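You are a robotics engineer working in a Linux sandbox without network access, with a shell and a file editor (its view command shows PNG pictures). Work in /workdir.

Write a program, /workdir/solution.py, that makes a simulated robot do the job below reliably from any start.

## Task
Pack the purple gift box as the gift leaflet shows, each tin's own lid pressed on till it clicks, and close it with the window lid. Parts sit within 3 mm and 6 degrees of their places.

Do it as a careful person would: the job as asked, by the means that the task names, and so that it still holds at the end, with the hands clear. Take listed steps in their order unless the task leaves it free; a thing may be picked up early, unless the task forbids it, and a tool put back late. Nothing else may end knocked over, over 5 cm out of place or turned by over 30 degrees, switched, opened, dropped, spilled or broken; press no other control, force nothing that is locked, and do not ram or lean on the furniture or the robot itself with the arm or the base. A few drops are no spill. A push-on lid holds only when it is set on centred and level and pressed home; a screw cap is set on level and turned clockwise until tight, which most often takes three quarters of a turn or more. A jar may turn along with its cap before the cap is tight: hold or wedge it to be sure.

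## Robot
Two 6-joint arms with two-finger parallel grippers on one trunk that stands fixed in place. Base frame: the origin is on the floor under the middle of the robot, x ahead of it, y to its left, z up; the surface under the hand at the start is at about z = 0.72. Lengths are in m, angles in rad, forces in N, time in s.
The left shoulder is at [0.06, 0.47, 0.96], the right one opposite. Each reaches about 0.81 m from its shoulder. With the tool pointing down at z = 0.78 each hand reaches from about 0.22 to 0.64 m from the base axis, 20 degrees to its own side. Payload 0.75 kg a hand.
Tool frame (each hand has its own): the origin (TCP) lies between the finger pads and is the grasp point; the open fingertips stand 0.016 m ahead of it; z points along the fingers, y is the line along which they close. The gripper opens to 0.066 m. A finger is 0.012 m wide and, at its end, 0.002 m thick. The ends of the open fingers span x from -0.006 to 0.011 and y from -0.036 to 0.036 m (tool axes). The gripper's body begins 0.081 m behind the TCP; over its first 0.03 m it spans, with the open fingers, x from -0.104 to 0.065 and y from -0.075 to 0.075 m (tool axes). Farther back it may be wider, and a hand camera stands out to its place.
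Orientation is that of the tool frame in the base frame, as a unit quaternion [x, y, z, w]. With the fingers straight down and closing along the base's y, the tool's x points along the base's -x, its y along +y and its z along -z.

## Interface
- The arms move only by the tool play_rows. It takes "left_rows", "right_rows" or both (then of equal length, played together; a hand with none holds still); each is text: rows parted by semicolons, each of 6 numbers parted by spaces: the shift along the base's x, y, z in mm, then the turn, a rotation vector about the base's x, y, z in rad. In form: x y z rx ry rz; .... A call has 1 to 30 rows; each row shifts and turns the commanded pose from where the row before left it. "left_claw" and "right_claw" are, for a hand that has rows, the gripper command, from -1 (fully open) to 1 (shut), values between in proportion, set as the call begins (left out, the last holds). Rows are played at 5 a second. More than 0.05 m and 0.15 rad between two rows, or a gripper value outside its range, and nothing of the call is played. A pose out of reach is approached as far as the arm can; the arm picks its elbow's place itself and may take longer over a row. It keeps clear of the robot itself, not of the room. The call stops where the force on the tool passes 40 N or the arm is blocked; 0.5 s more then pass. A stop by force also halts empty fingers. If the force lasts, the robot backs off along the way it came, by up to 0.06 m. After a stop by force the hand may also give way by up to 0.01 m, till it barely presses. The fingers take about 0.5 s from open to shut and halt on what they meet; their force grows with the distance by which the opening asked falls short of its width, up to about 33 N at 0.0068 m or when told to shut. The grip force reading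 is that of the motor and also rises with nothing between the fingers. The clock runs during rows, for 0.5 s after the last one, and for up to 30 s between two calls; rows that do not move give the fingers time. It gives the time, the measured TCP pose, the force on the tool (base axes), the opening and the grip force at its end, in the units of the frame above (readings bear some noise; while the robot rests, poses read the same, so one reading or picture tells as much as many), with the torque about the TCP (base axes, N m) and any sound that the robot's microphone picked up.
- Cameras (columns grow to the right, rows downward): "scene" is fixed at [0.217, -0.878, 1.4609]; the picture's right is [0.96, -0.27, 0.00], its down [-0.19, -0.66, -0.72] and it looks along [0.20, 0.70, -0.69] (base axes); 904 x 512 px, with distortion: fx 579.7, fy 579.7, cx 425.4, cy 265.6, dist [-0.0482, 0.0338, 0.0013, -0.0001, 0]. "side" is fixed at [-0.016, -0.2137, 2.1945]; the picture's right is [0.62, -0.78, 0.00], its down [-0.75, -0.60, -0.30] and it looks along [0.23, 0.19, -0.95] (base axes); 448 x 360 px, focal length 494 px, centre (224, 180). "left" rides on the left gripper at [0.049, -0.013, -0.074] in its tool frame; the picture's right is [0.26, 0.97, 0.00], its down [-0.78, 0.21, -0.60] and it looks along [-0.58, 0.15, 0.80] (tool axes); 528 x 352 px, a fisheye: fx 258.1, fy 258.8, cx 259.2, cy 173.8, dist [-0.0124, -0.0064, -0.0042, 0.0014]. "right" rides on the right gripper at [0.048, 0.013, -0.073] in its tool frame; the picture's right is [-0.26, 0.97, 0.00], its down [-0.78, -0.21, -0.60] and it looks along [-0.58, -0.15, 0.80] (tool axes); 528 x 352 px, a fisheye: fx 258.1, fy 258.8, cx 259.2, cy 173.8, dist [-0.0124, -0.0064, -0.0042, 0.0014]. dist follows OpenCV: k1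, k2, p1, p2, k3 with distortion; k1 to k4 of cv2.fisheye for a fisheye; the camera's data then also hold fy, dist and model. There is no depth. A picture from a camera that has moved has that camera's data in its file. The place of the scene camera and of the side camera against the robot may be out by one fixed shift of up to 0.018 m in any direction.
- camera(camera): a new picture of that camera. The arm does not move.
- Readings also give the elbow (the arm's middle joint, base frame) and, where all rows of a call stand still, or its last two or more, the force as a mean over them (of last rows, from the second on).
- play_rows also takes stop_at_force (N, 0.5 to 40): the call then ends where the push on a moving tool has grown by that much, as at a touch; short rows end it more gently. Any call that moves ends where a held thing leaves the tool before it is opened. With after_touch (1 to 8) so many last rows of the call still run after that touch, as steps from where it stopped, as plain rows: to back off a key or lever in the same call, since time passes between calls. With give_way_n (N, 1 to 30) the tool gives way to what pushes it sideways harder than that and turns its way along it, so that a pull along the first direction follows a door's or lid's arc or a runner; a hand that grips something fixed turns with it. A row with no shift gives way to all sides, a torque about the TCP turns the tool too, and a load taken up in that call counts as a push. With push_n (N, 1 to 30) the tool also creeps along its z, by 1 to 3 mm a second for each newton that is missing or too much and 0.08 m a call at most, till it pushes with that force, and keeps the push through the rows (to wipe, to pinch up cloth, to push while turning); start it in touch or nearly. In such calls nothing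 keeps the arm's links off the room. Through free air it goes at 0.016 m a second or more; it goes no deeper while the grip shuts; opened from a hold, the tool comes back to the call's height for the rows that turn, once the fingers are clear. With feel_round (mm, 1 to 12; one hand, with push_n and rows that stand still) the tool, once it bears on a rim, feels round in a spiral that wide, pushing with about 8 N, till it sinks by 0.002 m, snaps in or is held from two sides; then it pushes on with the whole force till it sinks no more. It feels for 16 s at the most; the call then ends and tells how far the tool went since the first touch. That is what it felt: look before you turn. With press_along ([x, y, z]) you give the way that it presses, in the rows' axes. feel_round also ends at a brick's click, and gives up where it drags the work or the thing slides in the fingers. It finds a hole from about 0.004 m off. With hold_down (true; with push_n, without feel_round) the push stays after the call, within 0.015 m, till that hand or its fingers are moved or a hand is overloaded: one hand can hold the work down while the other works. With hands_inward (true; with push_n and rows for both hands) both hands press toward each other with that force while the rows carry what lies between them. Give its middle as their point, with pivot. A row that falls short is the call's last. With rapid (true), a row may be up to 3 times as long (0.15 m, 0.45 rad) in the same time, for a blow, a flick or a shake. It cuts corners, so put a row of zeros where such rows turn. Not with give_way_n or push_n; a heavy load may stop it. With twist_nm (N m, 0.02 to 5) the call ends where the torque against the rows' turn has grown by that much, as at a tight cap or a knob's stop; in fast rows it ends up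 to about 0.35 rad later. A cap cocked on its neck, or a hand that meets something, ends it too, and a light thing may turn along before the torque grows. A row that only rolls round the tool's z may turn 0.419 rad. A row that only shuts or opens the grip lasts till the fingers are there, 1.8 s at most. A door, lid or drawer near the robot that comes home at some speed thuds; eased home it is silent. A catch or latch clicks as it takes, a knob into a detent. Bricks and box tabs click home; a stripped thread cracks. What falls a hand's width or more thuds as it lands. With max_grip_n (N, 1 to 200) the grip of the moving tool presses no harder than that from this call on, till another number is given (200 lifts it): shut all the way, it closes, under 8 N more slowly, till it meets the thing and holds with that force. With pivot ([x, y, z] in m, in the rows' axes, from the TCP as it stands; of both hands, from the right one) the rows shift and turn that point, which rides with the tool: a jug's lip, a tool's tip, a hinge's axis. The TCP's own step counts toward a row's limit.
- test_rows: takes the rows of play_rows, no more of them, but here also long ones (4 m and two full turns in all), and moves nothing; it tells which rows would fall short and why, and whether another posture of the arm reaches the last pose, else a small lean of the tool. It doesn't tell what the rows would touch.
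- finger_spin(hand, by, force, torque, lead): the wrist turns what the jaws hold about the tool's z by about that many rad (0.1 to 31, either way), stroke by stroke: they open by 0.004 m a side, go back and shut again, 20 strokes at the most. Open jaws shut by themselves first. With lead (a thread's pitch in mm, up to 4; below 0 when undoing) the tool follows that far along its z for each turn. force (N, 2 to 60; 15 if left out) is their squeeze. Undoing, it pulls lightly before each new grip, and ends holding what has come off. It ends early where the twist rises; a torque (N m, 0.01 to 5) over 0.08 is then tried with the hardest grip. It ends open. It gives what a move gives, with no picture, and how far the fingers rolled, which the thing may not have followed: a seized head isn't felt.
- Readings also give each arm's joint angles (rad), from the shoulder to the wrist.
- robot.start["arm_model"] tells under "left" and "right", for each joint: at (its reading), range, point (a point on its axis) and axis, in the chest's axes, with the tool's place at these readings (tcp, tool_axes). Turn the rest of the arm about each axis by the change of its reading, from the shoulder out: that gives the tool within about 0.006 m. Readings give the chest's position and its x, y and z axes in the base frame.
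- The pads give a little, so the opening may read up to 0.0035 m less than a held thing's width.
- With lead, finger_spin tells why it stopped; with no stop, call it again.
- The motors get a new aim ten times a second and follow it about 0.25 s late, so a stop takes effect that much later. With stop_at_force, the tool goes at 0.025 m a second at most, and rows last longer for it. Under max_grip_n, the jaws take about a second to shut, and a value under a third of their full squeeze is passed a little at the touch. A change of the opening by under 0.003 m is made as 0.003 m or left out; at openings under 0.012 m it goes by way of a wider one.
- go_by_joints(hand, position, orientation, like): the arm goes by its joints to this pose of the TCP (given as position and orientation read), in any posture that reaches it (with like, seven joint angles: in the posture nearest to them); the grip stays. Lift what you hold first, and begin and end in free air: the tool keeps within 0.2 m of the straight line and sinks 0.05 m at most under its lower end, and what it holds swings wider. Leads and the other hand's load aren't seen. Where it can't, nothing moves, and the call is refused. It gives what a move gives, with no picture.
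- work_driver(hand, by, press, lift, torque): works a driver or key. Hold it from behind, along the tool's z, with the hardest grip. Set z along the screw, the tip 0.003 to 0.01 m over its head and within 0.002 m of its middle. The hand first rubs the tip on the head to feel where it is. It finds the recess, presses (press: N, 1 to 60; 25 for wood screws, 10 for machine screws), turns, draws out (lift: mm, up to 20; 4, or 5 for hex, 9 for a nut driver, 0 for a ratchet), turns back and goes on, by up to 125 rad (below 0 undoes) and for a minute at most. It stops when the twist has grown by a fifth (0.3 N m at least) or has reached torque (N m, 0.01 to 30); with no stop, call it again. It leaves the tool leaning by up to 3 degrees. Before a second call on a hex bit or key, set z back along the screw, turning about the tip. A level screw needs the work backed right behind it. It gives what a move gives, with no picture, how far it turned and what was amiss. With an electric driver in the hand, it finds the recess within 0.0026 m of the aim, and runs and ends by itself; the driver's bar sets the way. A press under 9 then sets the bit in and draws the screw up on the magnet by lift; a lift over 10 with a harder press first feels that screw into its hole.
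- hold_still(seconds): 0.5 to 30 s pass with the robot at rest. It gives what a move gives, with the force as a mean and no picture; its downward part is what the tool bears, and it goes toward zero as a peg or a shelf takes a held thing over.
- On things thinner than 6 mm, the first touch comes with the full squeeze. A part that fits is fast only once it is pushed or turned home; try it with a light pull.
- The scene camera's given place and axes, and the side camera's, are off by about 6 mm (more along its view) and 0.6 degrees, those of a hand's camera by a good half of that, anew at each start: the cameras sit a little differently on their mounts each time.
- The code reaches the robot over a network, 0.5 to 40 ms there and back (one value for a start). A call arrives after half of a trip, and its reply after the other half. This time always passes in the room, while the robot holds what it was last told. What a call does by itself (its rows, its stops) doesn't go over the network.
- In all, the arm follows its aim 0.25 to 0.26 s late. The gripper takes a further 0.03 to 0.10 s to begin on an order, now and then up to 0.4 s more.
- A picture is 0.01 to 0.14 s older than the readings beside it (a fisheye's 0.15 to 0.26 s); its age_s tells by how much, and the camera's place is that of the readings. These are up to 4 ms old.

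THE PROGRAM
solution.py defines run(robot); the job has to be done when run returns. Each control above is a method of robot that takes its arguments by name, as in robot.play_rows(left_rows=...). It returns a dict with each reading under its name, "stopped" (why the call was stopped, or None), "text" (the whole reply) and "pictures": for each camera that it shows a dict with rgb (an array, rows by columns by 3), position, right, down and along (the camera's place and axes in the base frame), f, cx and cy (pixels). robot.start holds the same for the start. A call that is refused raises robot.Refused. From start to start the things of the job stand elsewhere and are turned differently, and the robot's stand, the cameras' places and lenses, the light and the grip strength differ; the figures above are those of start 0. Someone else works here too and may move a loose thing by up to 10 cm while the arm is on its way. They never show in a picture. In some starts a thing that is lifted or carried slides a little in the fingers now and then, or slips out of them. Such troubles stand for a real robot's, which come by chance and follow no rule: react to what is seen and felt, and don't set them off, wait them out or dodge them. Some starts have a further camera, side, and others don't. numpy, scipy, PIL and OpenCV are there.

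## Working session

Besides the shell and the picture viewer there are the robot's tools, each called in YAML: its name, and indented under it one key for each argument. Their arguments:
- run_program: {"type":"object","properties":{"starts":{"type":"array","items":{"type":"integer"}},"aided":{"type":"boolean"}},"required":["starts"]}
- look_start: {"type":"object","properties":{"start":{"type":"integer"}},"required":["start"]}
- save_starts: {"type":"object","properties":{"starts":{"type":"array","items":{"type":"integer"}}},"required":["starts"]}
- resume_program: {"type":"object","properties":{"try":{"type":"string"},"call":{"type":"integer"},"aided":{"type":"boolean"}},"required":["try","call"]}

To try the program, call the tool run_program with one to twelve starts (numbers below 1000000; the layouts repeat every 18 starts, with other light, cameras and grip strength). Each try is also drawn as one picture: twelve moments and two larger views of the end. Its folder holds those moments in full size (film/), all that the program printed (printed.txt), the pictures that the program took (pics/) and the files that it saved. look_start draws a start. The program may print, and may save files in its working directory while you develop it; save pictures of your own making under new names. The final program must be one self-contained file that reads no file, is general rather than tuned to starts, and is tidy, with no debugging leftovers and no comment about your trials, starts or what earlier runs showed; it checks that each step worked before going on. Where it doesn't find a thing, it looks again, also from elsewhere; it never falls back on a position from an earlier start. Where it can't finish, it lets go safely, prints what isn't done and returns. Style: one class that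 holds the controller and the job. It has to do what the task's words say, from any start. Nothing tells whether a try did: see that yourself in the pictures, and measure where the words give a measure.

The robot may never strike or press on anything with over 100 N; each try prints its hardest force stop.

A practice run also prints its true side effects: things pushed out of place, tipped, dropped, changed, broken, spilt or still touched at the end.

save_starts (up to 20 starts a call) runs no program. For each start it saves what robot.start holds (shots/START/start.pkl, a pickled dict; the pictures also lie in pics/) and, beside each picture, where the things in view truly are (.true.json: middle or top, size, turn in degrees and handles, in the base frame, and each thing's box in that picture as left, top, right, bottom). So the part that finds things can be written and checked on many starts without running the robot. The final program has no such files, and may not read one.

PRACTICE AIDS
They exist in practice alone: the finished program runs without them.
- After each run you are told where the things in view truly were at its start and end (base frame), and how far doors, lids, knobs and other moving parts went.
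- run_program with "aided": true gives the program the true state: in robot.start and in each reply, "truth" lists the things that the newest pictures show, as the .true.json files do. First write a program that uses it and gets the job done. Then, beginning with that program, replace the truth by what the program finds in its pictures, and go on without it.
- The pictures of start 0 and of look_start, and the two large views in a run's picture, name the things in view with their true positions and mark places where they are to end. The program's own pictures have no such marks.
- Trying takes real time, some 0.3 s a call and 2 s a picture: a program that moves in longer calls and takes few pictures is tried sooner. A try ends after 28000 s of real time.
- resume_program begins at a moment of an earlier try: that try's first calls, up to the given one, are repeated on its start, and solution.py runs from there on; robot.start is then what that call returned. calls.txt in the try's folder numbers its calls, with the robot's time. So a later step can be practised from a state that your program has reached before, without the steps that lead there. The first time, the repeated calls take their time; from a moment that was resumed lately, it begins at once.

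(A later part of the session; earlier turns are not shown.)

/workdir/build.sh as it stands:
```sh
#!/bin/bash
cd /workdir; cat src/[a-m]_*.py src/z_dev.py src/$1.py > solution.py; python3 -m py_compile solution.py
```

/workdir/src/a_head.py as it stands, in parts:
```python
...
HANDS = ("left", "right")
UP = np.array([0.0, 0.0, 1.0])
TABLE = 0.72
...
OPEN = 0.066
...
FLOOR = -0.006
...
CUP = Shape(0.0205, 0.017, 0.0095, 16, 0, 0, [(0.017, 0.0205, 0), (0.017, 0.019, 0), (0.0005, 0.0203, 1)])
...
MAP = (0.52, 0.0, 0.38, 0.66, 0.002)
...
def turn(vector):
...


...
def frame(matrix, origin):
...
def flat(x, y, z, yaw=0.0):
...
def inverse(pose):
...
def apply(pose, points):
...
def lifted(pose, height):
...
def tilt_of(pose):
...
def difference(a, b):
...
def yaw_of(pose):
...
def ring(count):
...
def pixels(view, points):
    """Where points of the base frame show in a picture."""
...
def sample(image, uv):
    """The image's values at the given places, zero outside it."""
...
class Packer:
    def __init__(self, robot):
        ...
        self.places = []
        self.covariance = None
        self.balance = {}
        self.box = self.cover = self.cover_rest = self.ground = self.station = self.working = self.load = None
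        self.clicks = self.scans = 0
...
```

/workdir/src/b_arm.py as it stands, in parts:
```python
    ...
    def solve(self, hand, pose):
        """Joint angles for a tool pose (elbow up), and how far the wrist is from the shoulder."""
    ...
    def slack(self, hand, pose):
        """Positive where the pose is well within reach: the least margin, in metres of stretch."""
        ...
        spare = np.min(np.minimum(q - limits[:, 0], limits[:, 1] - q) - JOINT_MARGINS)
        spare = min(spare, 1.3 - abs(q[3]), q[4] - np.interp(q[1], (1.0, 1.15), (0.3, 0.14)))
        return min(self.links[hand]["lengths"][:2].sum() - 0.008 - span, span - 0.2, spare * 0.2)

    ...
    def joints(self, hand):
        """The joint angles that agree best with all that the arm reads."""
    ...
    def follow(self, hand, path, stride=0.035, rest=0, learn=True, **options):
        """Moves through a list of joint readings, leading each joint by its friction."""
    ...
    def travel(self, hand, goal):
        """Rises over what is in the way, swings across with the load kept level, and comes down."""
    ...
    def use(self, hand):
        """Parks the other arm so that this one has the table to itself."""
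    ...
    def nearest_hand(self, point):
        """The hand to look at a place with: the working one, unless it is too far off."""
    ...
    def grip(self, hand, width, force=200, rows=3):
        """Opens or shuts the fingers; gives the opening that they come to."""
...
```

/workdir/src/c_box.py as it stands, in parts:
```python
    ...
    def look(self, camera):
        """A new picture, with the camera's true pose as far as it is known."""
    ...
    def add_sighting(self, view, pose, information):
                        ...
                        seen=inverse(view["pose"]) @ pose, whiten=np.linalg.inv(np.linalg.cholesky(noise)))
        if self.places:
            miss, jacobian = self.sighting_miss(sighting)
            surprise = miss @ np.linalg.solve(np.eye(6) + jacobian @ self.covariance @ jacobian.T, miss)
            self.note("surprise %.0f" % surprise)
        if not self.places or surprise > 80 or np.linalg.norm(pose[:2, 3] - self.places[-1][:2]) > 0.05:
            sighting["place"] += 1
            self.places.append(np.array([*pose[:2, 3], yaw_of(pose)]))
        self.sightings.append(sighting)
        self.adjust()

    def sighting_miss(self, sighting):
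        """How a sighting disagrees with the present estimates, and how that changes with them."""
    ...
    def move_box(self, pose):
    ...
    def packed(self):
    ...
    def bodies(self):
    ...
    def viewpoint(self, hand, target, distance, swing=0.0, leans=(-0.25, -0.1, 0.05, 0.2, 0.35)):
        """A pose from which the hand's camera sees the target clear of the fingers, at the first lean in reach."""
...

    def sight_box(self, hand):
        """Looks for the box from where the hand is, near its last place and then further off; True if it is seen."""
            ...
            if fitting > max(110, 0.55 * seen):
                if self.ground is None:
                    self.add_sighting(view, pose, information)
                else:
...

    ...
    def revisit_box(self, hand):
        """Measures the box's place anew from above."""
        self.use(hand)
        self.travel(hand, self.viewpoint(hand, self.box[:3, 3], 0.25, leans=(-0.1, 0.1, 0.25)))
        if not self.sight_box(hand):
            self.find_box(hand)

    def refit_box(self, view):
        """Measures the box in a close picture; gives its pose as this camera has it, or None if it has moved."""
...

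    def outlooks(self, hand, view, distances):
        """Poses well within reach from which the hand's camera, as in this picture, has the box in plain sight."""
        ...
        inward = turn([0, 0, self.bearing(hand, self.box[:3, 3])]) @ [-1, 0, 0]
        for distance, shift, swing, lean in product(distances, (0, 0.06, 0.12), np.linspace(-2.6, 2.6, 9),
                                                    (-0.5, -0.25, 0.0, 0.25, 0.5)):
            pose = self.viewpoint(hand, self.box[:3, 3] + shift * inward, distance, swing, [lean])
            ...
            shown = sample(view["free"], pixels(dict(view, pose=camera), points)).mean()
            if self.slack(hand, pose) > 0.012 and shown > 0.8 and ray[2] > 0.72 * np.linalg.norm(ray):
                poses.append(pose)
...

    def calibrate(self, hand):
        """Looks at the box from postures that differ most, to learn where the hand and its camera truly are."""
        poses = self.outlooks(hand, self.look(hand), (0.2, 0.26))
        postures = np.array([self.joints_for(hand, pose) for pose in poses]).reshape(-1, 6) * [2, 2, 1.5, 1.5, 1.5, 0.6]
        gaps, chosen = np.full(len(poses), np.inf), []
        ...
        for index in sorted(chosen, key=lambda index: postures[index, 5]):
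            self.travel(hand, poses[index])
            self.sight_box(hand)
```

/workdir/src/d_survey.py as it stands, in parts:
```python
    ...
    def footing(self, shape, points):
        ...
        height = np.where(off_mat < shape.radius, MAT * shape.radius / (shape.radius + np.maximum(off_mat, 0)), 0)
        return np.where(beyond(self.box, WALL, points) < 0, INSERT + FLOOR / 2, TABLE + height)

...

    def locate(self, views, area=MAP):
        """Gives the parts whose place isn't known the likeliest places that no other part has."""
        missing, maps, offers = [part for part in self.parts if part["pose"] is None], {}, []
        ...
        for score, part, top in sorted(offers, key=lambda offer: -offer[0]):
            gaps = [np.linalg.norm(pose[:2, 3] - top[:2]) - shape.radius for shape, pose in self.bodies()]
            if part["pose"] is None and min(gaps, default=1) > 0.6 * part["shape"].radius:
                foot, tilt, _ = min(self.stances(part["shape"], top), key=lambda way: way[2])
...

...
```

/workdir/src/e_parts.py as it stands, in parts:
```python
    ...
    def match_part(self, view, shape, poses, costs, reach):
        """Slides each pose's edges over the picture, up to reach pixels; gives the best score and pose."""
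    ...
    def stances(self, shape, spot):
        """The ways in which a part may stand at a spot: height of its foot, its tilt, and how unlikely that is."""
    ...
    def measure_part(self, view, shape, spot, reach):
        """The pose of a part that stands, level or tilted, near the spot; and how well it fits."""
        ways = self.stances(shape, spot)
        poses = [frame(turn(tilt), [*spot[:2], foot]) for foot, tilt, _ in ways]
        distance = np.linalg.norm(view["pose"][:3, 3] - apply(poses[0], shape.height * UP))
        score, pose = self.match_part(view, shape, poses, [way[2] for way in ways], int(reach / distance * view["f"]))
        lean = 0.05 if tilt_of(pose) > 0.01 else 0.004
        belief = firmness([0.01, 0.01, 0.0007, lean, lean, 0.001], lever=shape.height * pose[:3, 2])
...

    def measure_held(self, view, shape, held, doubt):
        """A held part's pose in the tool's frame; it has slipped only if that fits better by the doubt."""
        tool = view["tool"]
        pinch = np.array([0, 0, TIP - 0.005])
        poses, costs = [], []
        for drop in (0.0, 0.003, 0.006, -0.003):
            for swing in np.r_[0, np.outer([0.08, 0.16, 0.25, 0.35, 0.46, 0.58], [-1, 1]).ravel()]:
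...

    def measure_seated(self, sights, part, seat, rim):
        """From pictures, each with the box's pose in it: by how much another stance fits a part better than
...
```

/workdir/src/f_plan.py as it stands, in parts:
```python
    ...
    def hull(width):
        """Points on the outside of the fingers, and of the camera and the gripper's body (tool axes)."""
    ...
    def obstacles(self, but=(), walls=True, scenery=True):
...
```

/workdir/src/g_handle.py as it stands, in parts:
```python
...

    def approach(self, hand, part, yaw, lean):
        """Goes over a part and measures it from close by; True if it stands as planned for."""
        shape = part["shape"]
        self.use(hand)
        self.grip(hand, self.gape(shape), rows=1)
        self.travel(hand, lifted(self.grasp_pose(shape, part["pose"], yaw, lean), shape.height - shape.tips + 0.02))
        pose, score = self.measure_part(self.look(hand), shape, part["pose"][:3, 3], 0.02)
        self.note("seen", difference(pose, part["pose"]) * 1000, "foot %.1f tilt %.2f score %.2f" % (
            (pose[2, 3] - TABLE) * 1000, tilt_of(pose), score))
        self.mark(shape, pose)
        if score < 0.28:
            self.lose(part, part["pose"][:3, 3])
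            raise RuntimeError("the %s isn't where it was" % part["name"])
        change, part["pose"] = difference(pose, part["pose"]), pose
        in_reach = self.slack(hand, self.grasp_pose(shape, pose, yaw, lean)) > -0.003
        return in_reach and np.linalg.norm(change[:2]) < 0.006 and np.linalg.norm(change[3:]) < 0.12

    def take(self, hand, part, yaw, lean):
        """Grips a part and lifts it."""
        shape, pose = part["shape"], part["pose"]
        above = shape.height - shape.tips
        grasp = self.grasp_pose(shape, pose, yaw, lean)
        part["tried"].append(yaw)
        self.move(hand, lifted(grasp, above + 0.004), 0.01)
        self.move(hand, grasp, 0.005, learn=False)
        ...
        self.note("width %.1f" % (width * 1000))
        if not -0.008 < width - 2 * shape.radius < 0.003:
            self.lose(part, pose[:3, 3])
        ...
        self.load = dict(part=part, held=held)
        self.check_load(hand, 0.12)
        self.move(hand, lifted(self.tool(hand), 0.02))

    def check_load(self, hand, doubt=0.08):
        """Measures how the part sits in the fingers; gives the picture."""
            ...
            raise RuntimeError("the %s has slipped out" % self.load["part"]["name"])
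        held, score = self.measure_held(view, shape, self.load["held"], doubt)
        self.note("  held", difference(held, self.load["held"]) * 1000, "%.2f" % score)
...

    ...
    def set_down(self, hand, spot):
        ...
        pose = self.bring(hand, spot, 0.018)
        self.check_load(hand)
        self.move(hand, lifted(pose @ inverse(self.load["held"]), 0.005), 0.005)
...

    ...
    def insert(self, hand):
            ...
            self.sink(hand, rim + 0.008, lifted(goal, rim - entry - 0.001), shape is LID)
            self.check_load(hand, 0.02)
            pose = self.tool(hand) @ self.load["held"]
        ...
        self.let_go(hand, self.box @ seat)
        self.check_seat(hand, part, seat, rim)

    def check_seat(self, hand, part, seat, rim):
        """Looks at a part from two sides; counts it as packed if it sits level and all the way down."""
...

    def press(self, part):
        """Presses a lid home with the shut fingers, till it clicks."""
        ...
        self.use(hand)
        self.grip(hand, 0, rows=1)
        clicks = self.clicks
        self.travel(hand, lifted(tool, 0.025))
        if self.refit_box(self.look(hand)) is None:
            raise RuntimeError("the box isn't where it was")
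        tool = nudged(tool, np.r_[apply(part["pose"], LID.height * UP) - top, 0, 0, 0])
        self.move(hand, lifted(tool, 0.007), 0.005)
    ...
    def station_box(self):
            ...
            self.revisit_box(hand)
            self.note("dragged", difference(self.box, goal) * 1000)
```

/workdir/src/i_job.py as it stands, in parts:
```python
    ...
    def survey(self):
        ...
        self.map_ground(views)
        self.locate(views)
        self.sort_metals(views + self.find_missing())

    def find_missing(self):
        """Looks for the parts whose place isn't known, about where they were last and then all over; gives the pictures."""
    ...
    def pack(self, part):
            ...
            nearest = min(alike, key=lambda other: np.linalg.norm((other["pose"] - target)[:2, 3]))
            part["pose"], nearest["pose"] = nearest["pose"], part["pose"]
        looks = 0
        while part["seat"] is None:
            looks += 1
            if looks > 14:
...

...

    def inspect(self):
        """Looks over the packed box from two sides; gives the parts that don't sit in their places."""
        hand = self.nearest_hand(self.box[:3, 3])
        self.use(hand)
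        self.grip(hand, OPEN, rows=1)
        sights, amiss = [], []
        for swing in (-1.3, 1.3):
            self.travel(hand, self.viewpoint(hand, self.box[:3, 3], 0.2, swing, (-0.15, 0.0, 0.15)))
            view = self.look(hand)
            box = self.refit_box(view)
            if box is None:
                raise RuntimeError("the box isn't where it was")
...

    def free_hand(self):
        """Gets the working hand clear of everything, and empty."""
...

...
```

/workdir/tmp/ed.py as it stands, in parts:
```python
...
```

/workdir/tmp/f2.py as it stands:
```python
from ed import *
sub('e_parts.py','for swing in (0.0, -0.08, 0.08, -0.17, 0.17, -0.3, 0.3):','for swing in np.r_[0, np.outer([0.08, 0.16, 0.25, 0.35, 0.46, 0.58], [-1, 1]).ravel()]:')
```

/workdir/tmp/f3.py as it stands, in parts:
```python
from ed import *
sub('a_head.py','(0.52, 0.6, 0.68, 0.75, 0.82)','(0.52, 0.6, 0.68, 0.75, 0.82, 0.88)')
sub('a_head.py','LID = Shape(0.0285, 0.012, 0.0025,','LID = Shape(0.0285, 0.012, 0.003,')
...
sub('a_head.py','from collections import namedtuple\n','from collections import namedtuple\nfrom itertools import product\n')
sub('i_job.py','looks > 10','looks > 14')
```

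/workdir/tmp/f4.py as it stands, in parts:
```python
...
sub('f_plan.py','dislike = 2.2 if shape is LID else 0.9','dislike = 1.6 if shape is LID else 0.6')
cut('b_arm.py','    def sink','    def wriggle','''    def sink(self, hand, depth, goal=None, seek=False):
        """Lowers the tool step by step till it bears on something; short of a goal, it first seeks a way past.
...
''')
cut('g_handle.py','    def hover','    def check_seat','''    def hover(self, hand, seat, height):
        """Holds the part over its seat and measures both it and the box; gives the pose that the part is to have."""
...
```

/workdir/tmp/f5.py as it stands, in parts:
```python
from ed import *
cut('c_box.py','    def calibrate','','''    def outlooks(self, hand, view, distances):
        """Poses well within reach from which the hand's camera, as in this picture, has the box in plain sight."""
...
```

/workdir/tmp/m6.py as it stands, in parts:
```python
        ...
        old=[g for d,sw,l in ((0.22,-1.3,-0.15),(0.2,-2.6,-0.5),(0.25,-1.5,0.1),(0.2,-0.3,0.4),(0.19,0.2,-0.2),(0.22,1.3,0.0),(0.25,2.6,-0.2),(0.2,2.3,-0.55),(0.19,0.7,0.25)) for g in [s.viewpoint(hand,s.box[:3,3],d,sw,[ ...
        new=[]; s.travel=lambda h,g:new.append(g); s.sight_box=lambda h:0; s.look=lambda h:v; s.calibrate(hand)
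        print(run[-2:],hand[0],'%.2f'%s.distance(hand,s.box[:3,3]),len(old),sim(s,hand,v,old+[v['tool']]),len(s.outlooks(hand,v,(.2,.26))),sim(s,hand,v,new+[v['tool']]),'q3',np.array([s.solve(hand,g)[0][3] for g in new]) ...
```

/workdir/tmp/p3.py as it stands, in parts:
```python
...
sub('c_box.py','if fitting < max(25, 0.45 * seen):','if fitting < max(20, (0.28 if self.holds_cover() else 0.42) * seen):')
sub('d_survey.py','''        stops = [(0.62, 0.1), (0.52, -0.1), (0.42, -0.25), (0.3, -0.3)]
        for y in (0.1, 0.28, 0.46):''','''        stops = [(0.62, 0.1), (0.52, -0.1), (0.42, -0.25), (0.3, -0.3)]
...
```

```bash
cd /workdir/tmp && cat > f6.py <<'EOF'
from ed import *
sub('b_arm.py','spare = min(spare, 1.3 - abs(q[3]), q[4]','spare = min(spare, (1.3 - abs(q[3])) / 4, q[4]')
sub('c_box.py','def sight_box(self, hand):','def sight_box(self, hand, learn=False):')
sub('c_box.py','                if self.ground is None:\n                    self.add','                if learn or self.ground is None:\n                    self.add')
sub('c_box.py','''    def outlooks(self, hand, view, distances):''','''    def outlooks(self, hand, view):''')
sub('c_box.py','''product(distances, (0, 0.06, 0.12), np.linspace(-2.6, 2.6, 9),
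''','''product((0.2, 0.25, 0.3), (0, 0.06, 0.12), np.linspace(-2.6, 2.6, 13),
''')
sub('c_box.py','ray[2] > 0.72 *','ray[2] > 0.68 *')
sub('c_box.py','''        poses = self.outlooks(hand, self.look(hand), (0.2, 0.26))
''','''        self.use(hand)
        self.grip(hand, OPEN)
        poses = self.outlooks(hand, self.look(hand))
''')
sub('c_box.py','''            self.travel(hand, poses[index])
            self.sight_box(hand)
''','''            self.travel(hand, poses[index])
            self.sight_box(hand, learn=True)
        self.calibrated[hand] = len(poses) > 15
''')
sub('a_head.py','        self.balance = {}\n','        self.balance, self.calibrated = {}, {}\n')
sub('g_handle.py','''            self.note("dragged", difference(self.box, goal) * 1000)
''','''            self.note("dragged", difference(self.box, goal) * 1000)
            for hand in [hand for hand in HANDS if not self.calibrated[hand] and not self.packed()]:
                self.places.append(np.array([*self.box[:2, 3], yaw_of(self.box)]))
                self.calibrate(hand)
''')
sub('c_box.py','''        if self.places:
            miss, jacobian = self.sighting_miss(sighting)
            surprise = miss @ np.linalg.solve(np.eye(6) + jacobian @ self.covariance @ jacobian.T, miss)
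            self.note("surprise %.0f" % surprise)
        if not self.places or surprise > 80 or np.linalg.norm(pose[:2, 3] - self.places[-1][:2]) > 0.05:
''','''        same_place = self.box_is_still and np.linalg.norm(pose[:2, 3] - self.places[-1][:2]) < 0.05
        if same_place:
            miss, jacobian = self.sighting_miss(sighting)
            surprise = miss @ np.linalg.solve(np.eye(6) + jacobian @ self.covariance @ jacobian.T, miss)
            self.note("surprise %.0f" % surprise)
            same_place = surprise < 80
        if not same_place:
''')
sub('c_box.py','''        self.sightings.append(sighting)
''','''        self.sightings.append(sighting)
        self.box_is_still = True
''')
sub('g_handle.py','''                self.places.append(np.array([*self.box[:2, 3], yaw_of(self.box)]))
''','''                self.box_is_still = False
''')
sub('a_head.py','        self.covariance = None\n','        self.covariance = None\n        self.box_is_still = False\n')

cut('e_parts.py','        ways = self.stances(shape, spot)\n        poses','        lean = 0.05','''        for span in (reach, 0.005):
            ways = self.stances(shape, spot)
            poses = [frame(turn(tilt), [*spot[:2], foot]) for foot, tilt, _ in ways]
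            scale = view["f"] / np.linalg.norm(view["pose"][:3, 3] - apply(poses[0], shape.height * UP))
            score, pose = self.match_part(view, shape, poses, [way[2] for way in ways], int(span * scale))
            if np.linalg.norm(pose[:2, 3] - spot[:2]) < 0.004:
                break
            spot = pose[:3, 3]
''')
sub('e_parts.py','''    def measure_held(self, view, shape, held, doubt):
        """A held part's pose in the tool's frame; it has slipped only if that fits better by the doubt."""
        tool = view["tool"]
''','''    def measure_held(self, view, shape, held, bumped):
        """A held part's pose in the tool's frame; unless it was bumped from below, a slip has to fit clearly better."""
        tool, doubt = view["tool"], 0.02 if bumped else 0.1
''')
sub('e_parts.py','for drop in (0.0, 0.003, 0.006, -0.003):','for drop in (0.0, -0.003) if bumped else (0.0, 0.003, 0.006, -0.003):')
sub('g_handle.py','self.check_load(hand, 0.12)','self.check_load(hand)')
sub('g_handle.py','self.check_load(hand, 0.02)','self.check_load(hand, bumped=True)')
sub('g_handle.py','def check_load(self, hand, doubt=0.08):','def check_load(self, hand, bumped=False):')
sub('g_handle.py','self.load["held"], doubt)','self.load["held"], bumped)')
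cut('g_handle.py','    def approach','    def take','''    def approach(self, hand, part, yaw, lean):
        """Goes over a part and measures it from close by; True if the planned grasp still suits it."""
        shape, planned = part["shape"], part["pose"]
        self.use(hand)
        self.grip(hand, self.gape(shape), rows=1)
        for _ in range(2):
            self.travel(hand, lifted(self.grasp_pose(shape, part["pose"], yaw, lean), shape.height - shape.tips + 0.02))
            pose, score = self.measure_part(self.look(hand), shape, part["pose"][:3, 3], 0.02)
            self.note("seen", difference(pose, part["pose"]) * 1000, "foot %.1f tilt %.2f score %.2f" % (
                (pose[2, 3] - TABLE) * 1000, tilt_of(pose), score))
            self.mark(shape, pose)
            if score < 0.28:
                self.lose(part, part["pose"][:3, 3])
                raise RuntimeError("the %s isn't where it was" % part["name"])
            shift, part["pose"] = np.linalg.norm((pose - part["pose"])[:2, 3]), pose
            grasp = self.grasp_pose(shape, pose, yaw, lean)
            if self.slack(hand, grasp) < -0.003 or np.linalg.norm((pose - planned)[:2, 2]) > 0.12:
                return False
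            if shift < 0.006:
                break
        cost = self.hindrance(hand, grasp, self.hull(self.gape(shape)), self.obstacles(self.stack(part)))
        return shift < 0.006 and (cost < 0.8 or np.linalg.norm((pose - planned)[:2, 3]) < 0.006)

''')
sub('g_handle.py','        self.check_seat(hand, part, seat, rim)\n','        self.check_seat(hand, part)\n')
cut('g_handle.py','    def check_seat','    def press','''    def check_seat(self, hand, part):
        """Looks at the part just let go from two sides."""
        sights = []
        for roll in (0.0, -1.3 * np.sign(self.joints(hand)[5])):
            if roll:
                self.follow(hand, [self.joints(hand) + roll * np.eye(6)[5]], rest=1, **{hand + "_claw": -1.0})
            view = self.look(hand)
            box = self.refit_box(view)
            sights.append((view, self.box if box is None else box))
        if not self.judge_seat(sights, part, 0.06):
            raise RuntimeError("the %s doesn't sit in its place" % part["name"])

    def judge_seat(self, sights, part, tolerance):
        """Counts a part as packed if the pictures show it level and all the way down; else notes how it lies."""
        seat, rim = self.seat_for(part)
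        misfit, pose = self.measure_seated(sights, part, seat, rim)
        self.mark(part["shape"], self.box @ pose)
        self.note("SEAT", part["name"], "%.2f" % misfit, "%.2f" % self.detail[0], self.really(part, seat))
        if misfit > tolerance:
            part.update(pose=self.box @ pose, seat=None)
            return False
        part["seat"] = seat @ flat(*np.clip((pose - seat)[:2, 3] / 2, -0.0005, 0.0005), 0)
        self.move_box(self.box)
        return True

    def look_into_box(self, spot, distance):
        """Pictures of a spot in the box (box frame) from three sides, each with the box's pose in it."""
        hand = self.nearest_hand(apply(self.box, spot))
        self.use(hand)
        self.grip(hand, OPEN, rows=1)
        sights = []
        for swing in (-1.6, 0.0, 1.6):
            self.travel(hand, self.viewpoint(hand, apply(self.box, spot), distance, swing, (-0.25, -0.1, 0.05, 0.2)))
            view = self.look(hand)
            sights.append((view, self.refit_box(view)))
        sights = [sight for sight in sights if sight[1] is not None]
        if len(sights) < 2:
            raise RuntimeError("the box isn't where it was")
        return sights

    def sits(self, part):
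        """Whether a closer look shows the part in its place."""
        return self.judge_seat(self.look_into_box(self.seat_for(part)[0][:3, 3], 0.17), part, 0.08)

''')
cut('i_job.py','    def inspect','    def free_hand','''    def inspect(self):
        """Looks over the packed box; gives the parts that don't sit in their places."""
        sights = self.look_into_box(np.zeros(3), 0.24)
        for part in {part["pocket"]: part for part in self.packed()}.values():
            misfit = self.measure_seated(sights, part, *self.seat_for(part))[0]
            self.note("INSPECT", part["name"], "%.2f" % misfit, "%.2f" % self.detail[0], self.detail[1:])
            if misfit > 0.1:
                self.sits(part)
        return [part for part in self.parts if part["seat"] is None]

''')
sub('i_job.py','''            part["pose"], nearest["pose"] = nearest["pose"], part["pose"]
''','''            part["pose"], nearest["pose"] = nearest["pose"], part["pose"]
            if part.pop("last", None) is not None and np.linalg.norm((part["pose"] - target)[:2, 3]) < 0.01:
                self.sits(part)
''')
sub('d_survey.py','INSERT + FLOOR / 2, TABLE + height)','INSERT + FLOOR / 2 + shape.rise, TABLE + height)')
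sub('d_survey.py','''            gaps = [np.linalg.norm(pose[:2, 3] - top[:2]) - shape.radius for shape, pose in self.bodies()]
''','''            gaps = [np.linalg.norm(other["pose"][:2, 3] - top[:2]) - other["shape"].radius for other in self.parts
                    if other["pose"] is not None and not any(other is base for base in self.stack(part))]
''')
EOF
python3 f6.py; sed -i 's/s.outlooks(hand,v,(.2,.26))/s.outlooks(hand,v)/; s/s.sight_box=lambda h:0;/s.sight_box=lambda h,learn:0; s.use=s.grip=lambda *a:0;/' m6.py; python3 m6.py; grep -B3 -A5 "MISHAP" ../runs/021_start38/log.txt | cut -c1-120
```

```text
47 l 0.75 0 [2.1 2.1 2.1 2.7 2.2 2.2] 13 [0.4 0.4 0.4 0.5 0.4 0.4] q3 [ 0.2  0.3  0.1  0.   0.  -0.  -0.3 -0.2  0.5]
47 r 0.62 5 [0.5 0.5 0.5 0.6 0.4 0.4] 113 [0.3 0.3 0.3 0.4 0.3 0.3] q3 [-0.5  0.5 -0.5  0.4  0.   0.  -0.2 -0.5  0.5]
61 l 0.76 0 [2.1 2.1 2.1 2.7 2.2 2.2] 10 [0.5 0.5 0.5 0.7 0.6 0.6] q3 [ 0.2  0.3  0.1  0.   0.   0.  -0.1 -0.3 -0.2]
61 r 0.61 5 [0.5 0.5 0.5 0.6 0.4 0.4] 100 [0.3 0.3 0.3 0.4 0.3 0.3] q3 [-0.1 -0.4  0.4 -0.4  0.1 -0.  -0.5  0.4  0.1]
27 l 0.67 3 [0.5 0.5 0.5 0.7 0.5 0.5] 52 [0.3 0.3 0.3 0.4 0.3 0.3] q3 [-0.4  0.5  0.2  0.   0.  -0.2 -0.5  0.5  0. ]
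27 r 0.52 9 [0.4 0.4 0.4 0.6 0.4 0.4] 206 [0.3 0.3 0.3 0.4 0.3 0.3] q3 [ 0.  -0.6  0.6  0.   0.2  0.5 -0.5  0.5 -0.4]
38 l 0.58 6 [0.5 0.5 0.5 0.6 0.4 0.4] 133 [0.3 0.3 0.3 0.4 0.3 0.3] q3 [-0.5  0.5  0.5 -0.1  0.   0.4 -0.5 -0.3  0.4]
38 r 0.58 7 [0.4 0.4 0.4 0.6 0.4 0.4] 119 [0.3 0.3 0.3 0.4 0.3 0.3] q3 [ 0.5 -0.3  0.3 -0.4 -0.  -0.5 -0.5  0.2  0.4]
[819] SEAT silver lid 0.00 0.68 (np.int64(0), array([0., 0.]), np.float64(147.0)) 
[822] pic 157 right press<pack
[822]   box 19 33 [ 0.4 -0.8  0.6 -0.5 -0.1 -9. ]
[822] MISHAP the box isn't where it was
[828] pic 158 right sight_box<revisit_box
[828] sight right 0.045 0.71 207 250 [ -0.8   0.9   0.8   2.3 -16.5  -6.3]
[831] pic 159 right press<pack
[831]   box 28 39 [-0.7 -1.1  0.7  0.3  1.4  2.2]
[834]    press -4.5 [-0.3  0.2  4.8] [0.5 3.2 3.5]
```

```bash
cd /workdir/tmp && cat > f7.py <<'EOF'
from ed import *
sub('c_box.py','def sight_box(self, hand, learn=False):','def sight_box(self, hand):')
sub('c_box.py','if learn or self.ground is None:','if self.ground is None:')
sub('c_box.py','''        self.use(hand)
        self.grip(hand, OPEN)
        poses = self.outlooks''','''        poses = self.outlooks''')
sub('c_box.py','''self.sight_box(hand, learn=True)
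        self.calibrated[hand] = len(poses) > 15
''','''self.sight_box(hand)
''')
sub('a_head.py','        self.balance, self.calibrated = {}, {}\n','        self.balance = {}\n')
sub('a_head.py','        self.box_is_still = False\n','')
cut('g_handle.py','            for hand in [hand for hand in HANDS if not self.calibrated','','')
sub('c_box.py','same_place = self.box_is_still and','same_place = bool(self.places) and')
sub('c_box.py','        self.box_is_still = True\n','')
sub('d_survey.py','''    def locate(self, views, area=MAP):
        """Gives the parts whose place isn't known the likeliest places that no other part has."""''','''    def locate(self, views, area=MAP, stacked=False):
        """Gives the parts whose place isn't known the likeliest places that no other part has;
        with stacked, also the place in or on the part that they belong to."""''')
sub('d_survey.py','not any(other is base for base in self.stack(part))]','not (stacked and other["pocket"] == part["pocket"])]')
sub('i_job.py','''                self.locate(views)
        for part in self.parts:
''','''                self.locate(views)
        self.locate(views, stacked=True)
        for part in self.parts:
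''')
sub('g_handle.py','''        self.grip(hand, 0, rows=1)
        clicks = self.clicks
        self.travel(hand, lifted(tool, 0.025))
        if self.refit_box(self.look(hand)) is None:
            raise RuntimeError("the box isn't where it was")
''','''        self.grip(hand, OPEN, rows=1)
        self.travel(hand, lifted(tool, 0.03))
        if self.refit_box(self.look(hand)) is None:
            raise RuntimeError("the box isn't where it was")
        self.grip(hand, 0)
        clicks = self.clicks
''')
sub('g_handle.py','if not -0.008 < width - 2 * shape.radius < 0.003:','if not -0.005 < width - 2 * shape.radius < 0.003:')
EOF
python3 f7.py; tail -5 ../src/g_handle.py; cat > m8.py <<'EOF'
from off import *
for run in ('021_start61','021_start38','020_start34'):
    s,L=load(run); i=[k for k,p in enumerate(L['pics']) if p['tag'].startswith('inspect')][0]; v=restore(s,L,i); hand=v['camera']
    for d in (.2,.24,.28):
        n=0
        for swing in (-1.6,0,1.6):
            pose=s.viewpoint(hand,s.box[:3,3],d,swing,(-0.25,-0.1,0.05,0.2)); u=dict(v,pose=pose@inverse(v['tool'])@v['pose'])
            n=n+np.array([sample(v['free'],pixels(u,apply(p['pose'],ring(20)*p['shape'].radius+p['shape'].height*UP))).mean() for p in s.parts[4:15]])
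        print(run,d,n.round(1))
EOF
python3 m8.py
```

```text
            self.grip(hand, 0.016, rows=4)
            self.rise(hand, TABLE + 0.09)
            self.grip(hand, OPEN, rows=1)
            self.revisit_box(hand)
            self.note("dragged", difference(self.box, goal) * 1000)
021_start61 0.2 [2.4 3.  3.  2.  3.  3.  2.2 2.  2.  2.6 1.8]
021_start61 0.24 [2.6 3.  3.  2.5 3.  3.  2.5 2.  2.2 2.8 2. ]
021_start61 0.28 [2.7 3.  3.  3.  3.  3.  3.  2.1 2.5 3.  2.2]
021_start38 0.2 [2.3 3.  3.  2.4 2.8 3.  2.2 2.  1.9 2.8 1.7]
021_start38 0.24 [2.6 3.  3.  2.8 2.9 3.  2.6 2.  2.3 3.  2.1]
021_start38 0.28 [2.7 3.  3.  3.  3.  3.  3.  2.  2.4 3.  2.2]
020_start34 0.2 [2.  3.  3.  2.4 2.4 3.  2.2 2.  2.  2.6 1.8]
020_start34 0.24 [2.8 3.  3.  2.6 2.5 3.  2.7 2.  2.2 3.  2. ]
020_start34 0.28 [3.  3.  3.  2.8 2.6 3.  3.  2.  2.4 3.  2.2]
```

```bash
cd /workdir/tmp && python3 - <<'EOF'
from ed import *
sub('d_survey.py','''                    if other["pose"] is not None and not (stacked and other["pocket"] == part["pocket"])]''','''                    if other["pose"] is not None
                    and not (stacked and other["seat"] is not None and other["pocket"] == part["pocket"])]''')
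EOF
cat > m9.py <<'EOF'
from off import *
s,L=load('021_start61'); P=L['pics']; v=restore(s,L,158); s.note=print; s.detail=None
print([p['name'] for p in s.parts if p['pose'] is None],[p['tag'] for p in P[158:164]])
views=[view(s,L,i,False) for i in range(159,175)]
s.locate(views); print('-'); s.locate(views,stacked=True); print((s.box@s.seat_for(s.parts[7])[0])[:3,3]*1000)
s.really=lambda *a:''
S=[]
for i in (153,154): v=view(s,L,i,False); S.append((v,s.refit_box(v)))
print(s.judge_seat(S,s.parts[4],.08))
v=restore(s,L,41); print(s.measure_part(v,CUP,v['marks'][0][1][:3,3]+[.01,.008,0],.02), v['marks'][0][1][:3,3])
EOF
python3 m9.py; cd ..; python3 -m pyflakes --version 2>/dev/null; ./build.sh xx && cp -r src bak/src_022
```

```text
['refill'] ['sight_box<revisit_box', 'look_about<find_missing', 'look_about<find_missing', 'look_about<find_missing', 'look_about<find_missing', 'scan<find_missing']
-
located refill [360. -50. 747.] 0.70
[361.66 -50.   726.5 ]
  box 128 166 [-2.22  0.89  0.82 -0.85 -2.1  -3.56]
  box 140 201 [ 2.36 -0.76  0.72  0.69  1.12  3.41]
SEAT refill 0.00 0.79 
True
(array([[ 1.  ,  0.  ,  0.  ,  0.41],
       [ 0.  ,  1.  , -0.  ,  0.16],
       [-0.  ,  0.  ,  1.  ,  0.73],
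       [ 0.  ,  0.  ,  0.  ,  1.  ]]), np.float64(0.6788033936921852)) [0.41 0.16 0.73]
```

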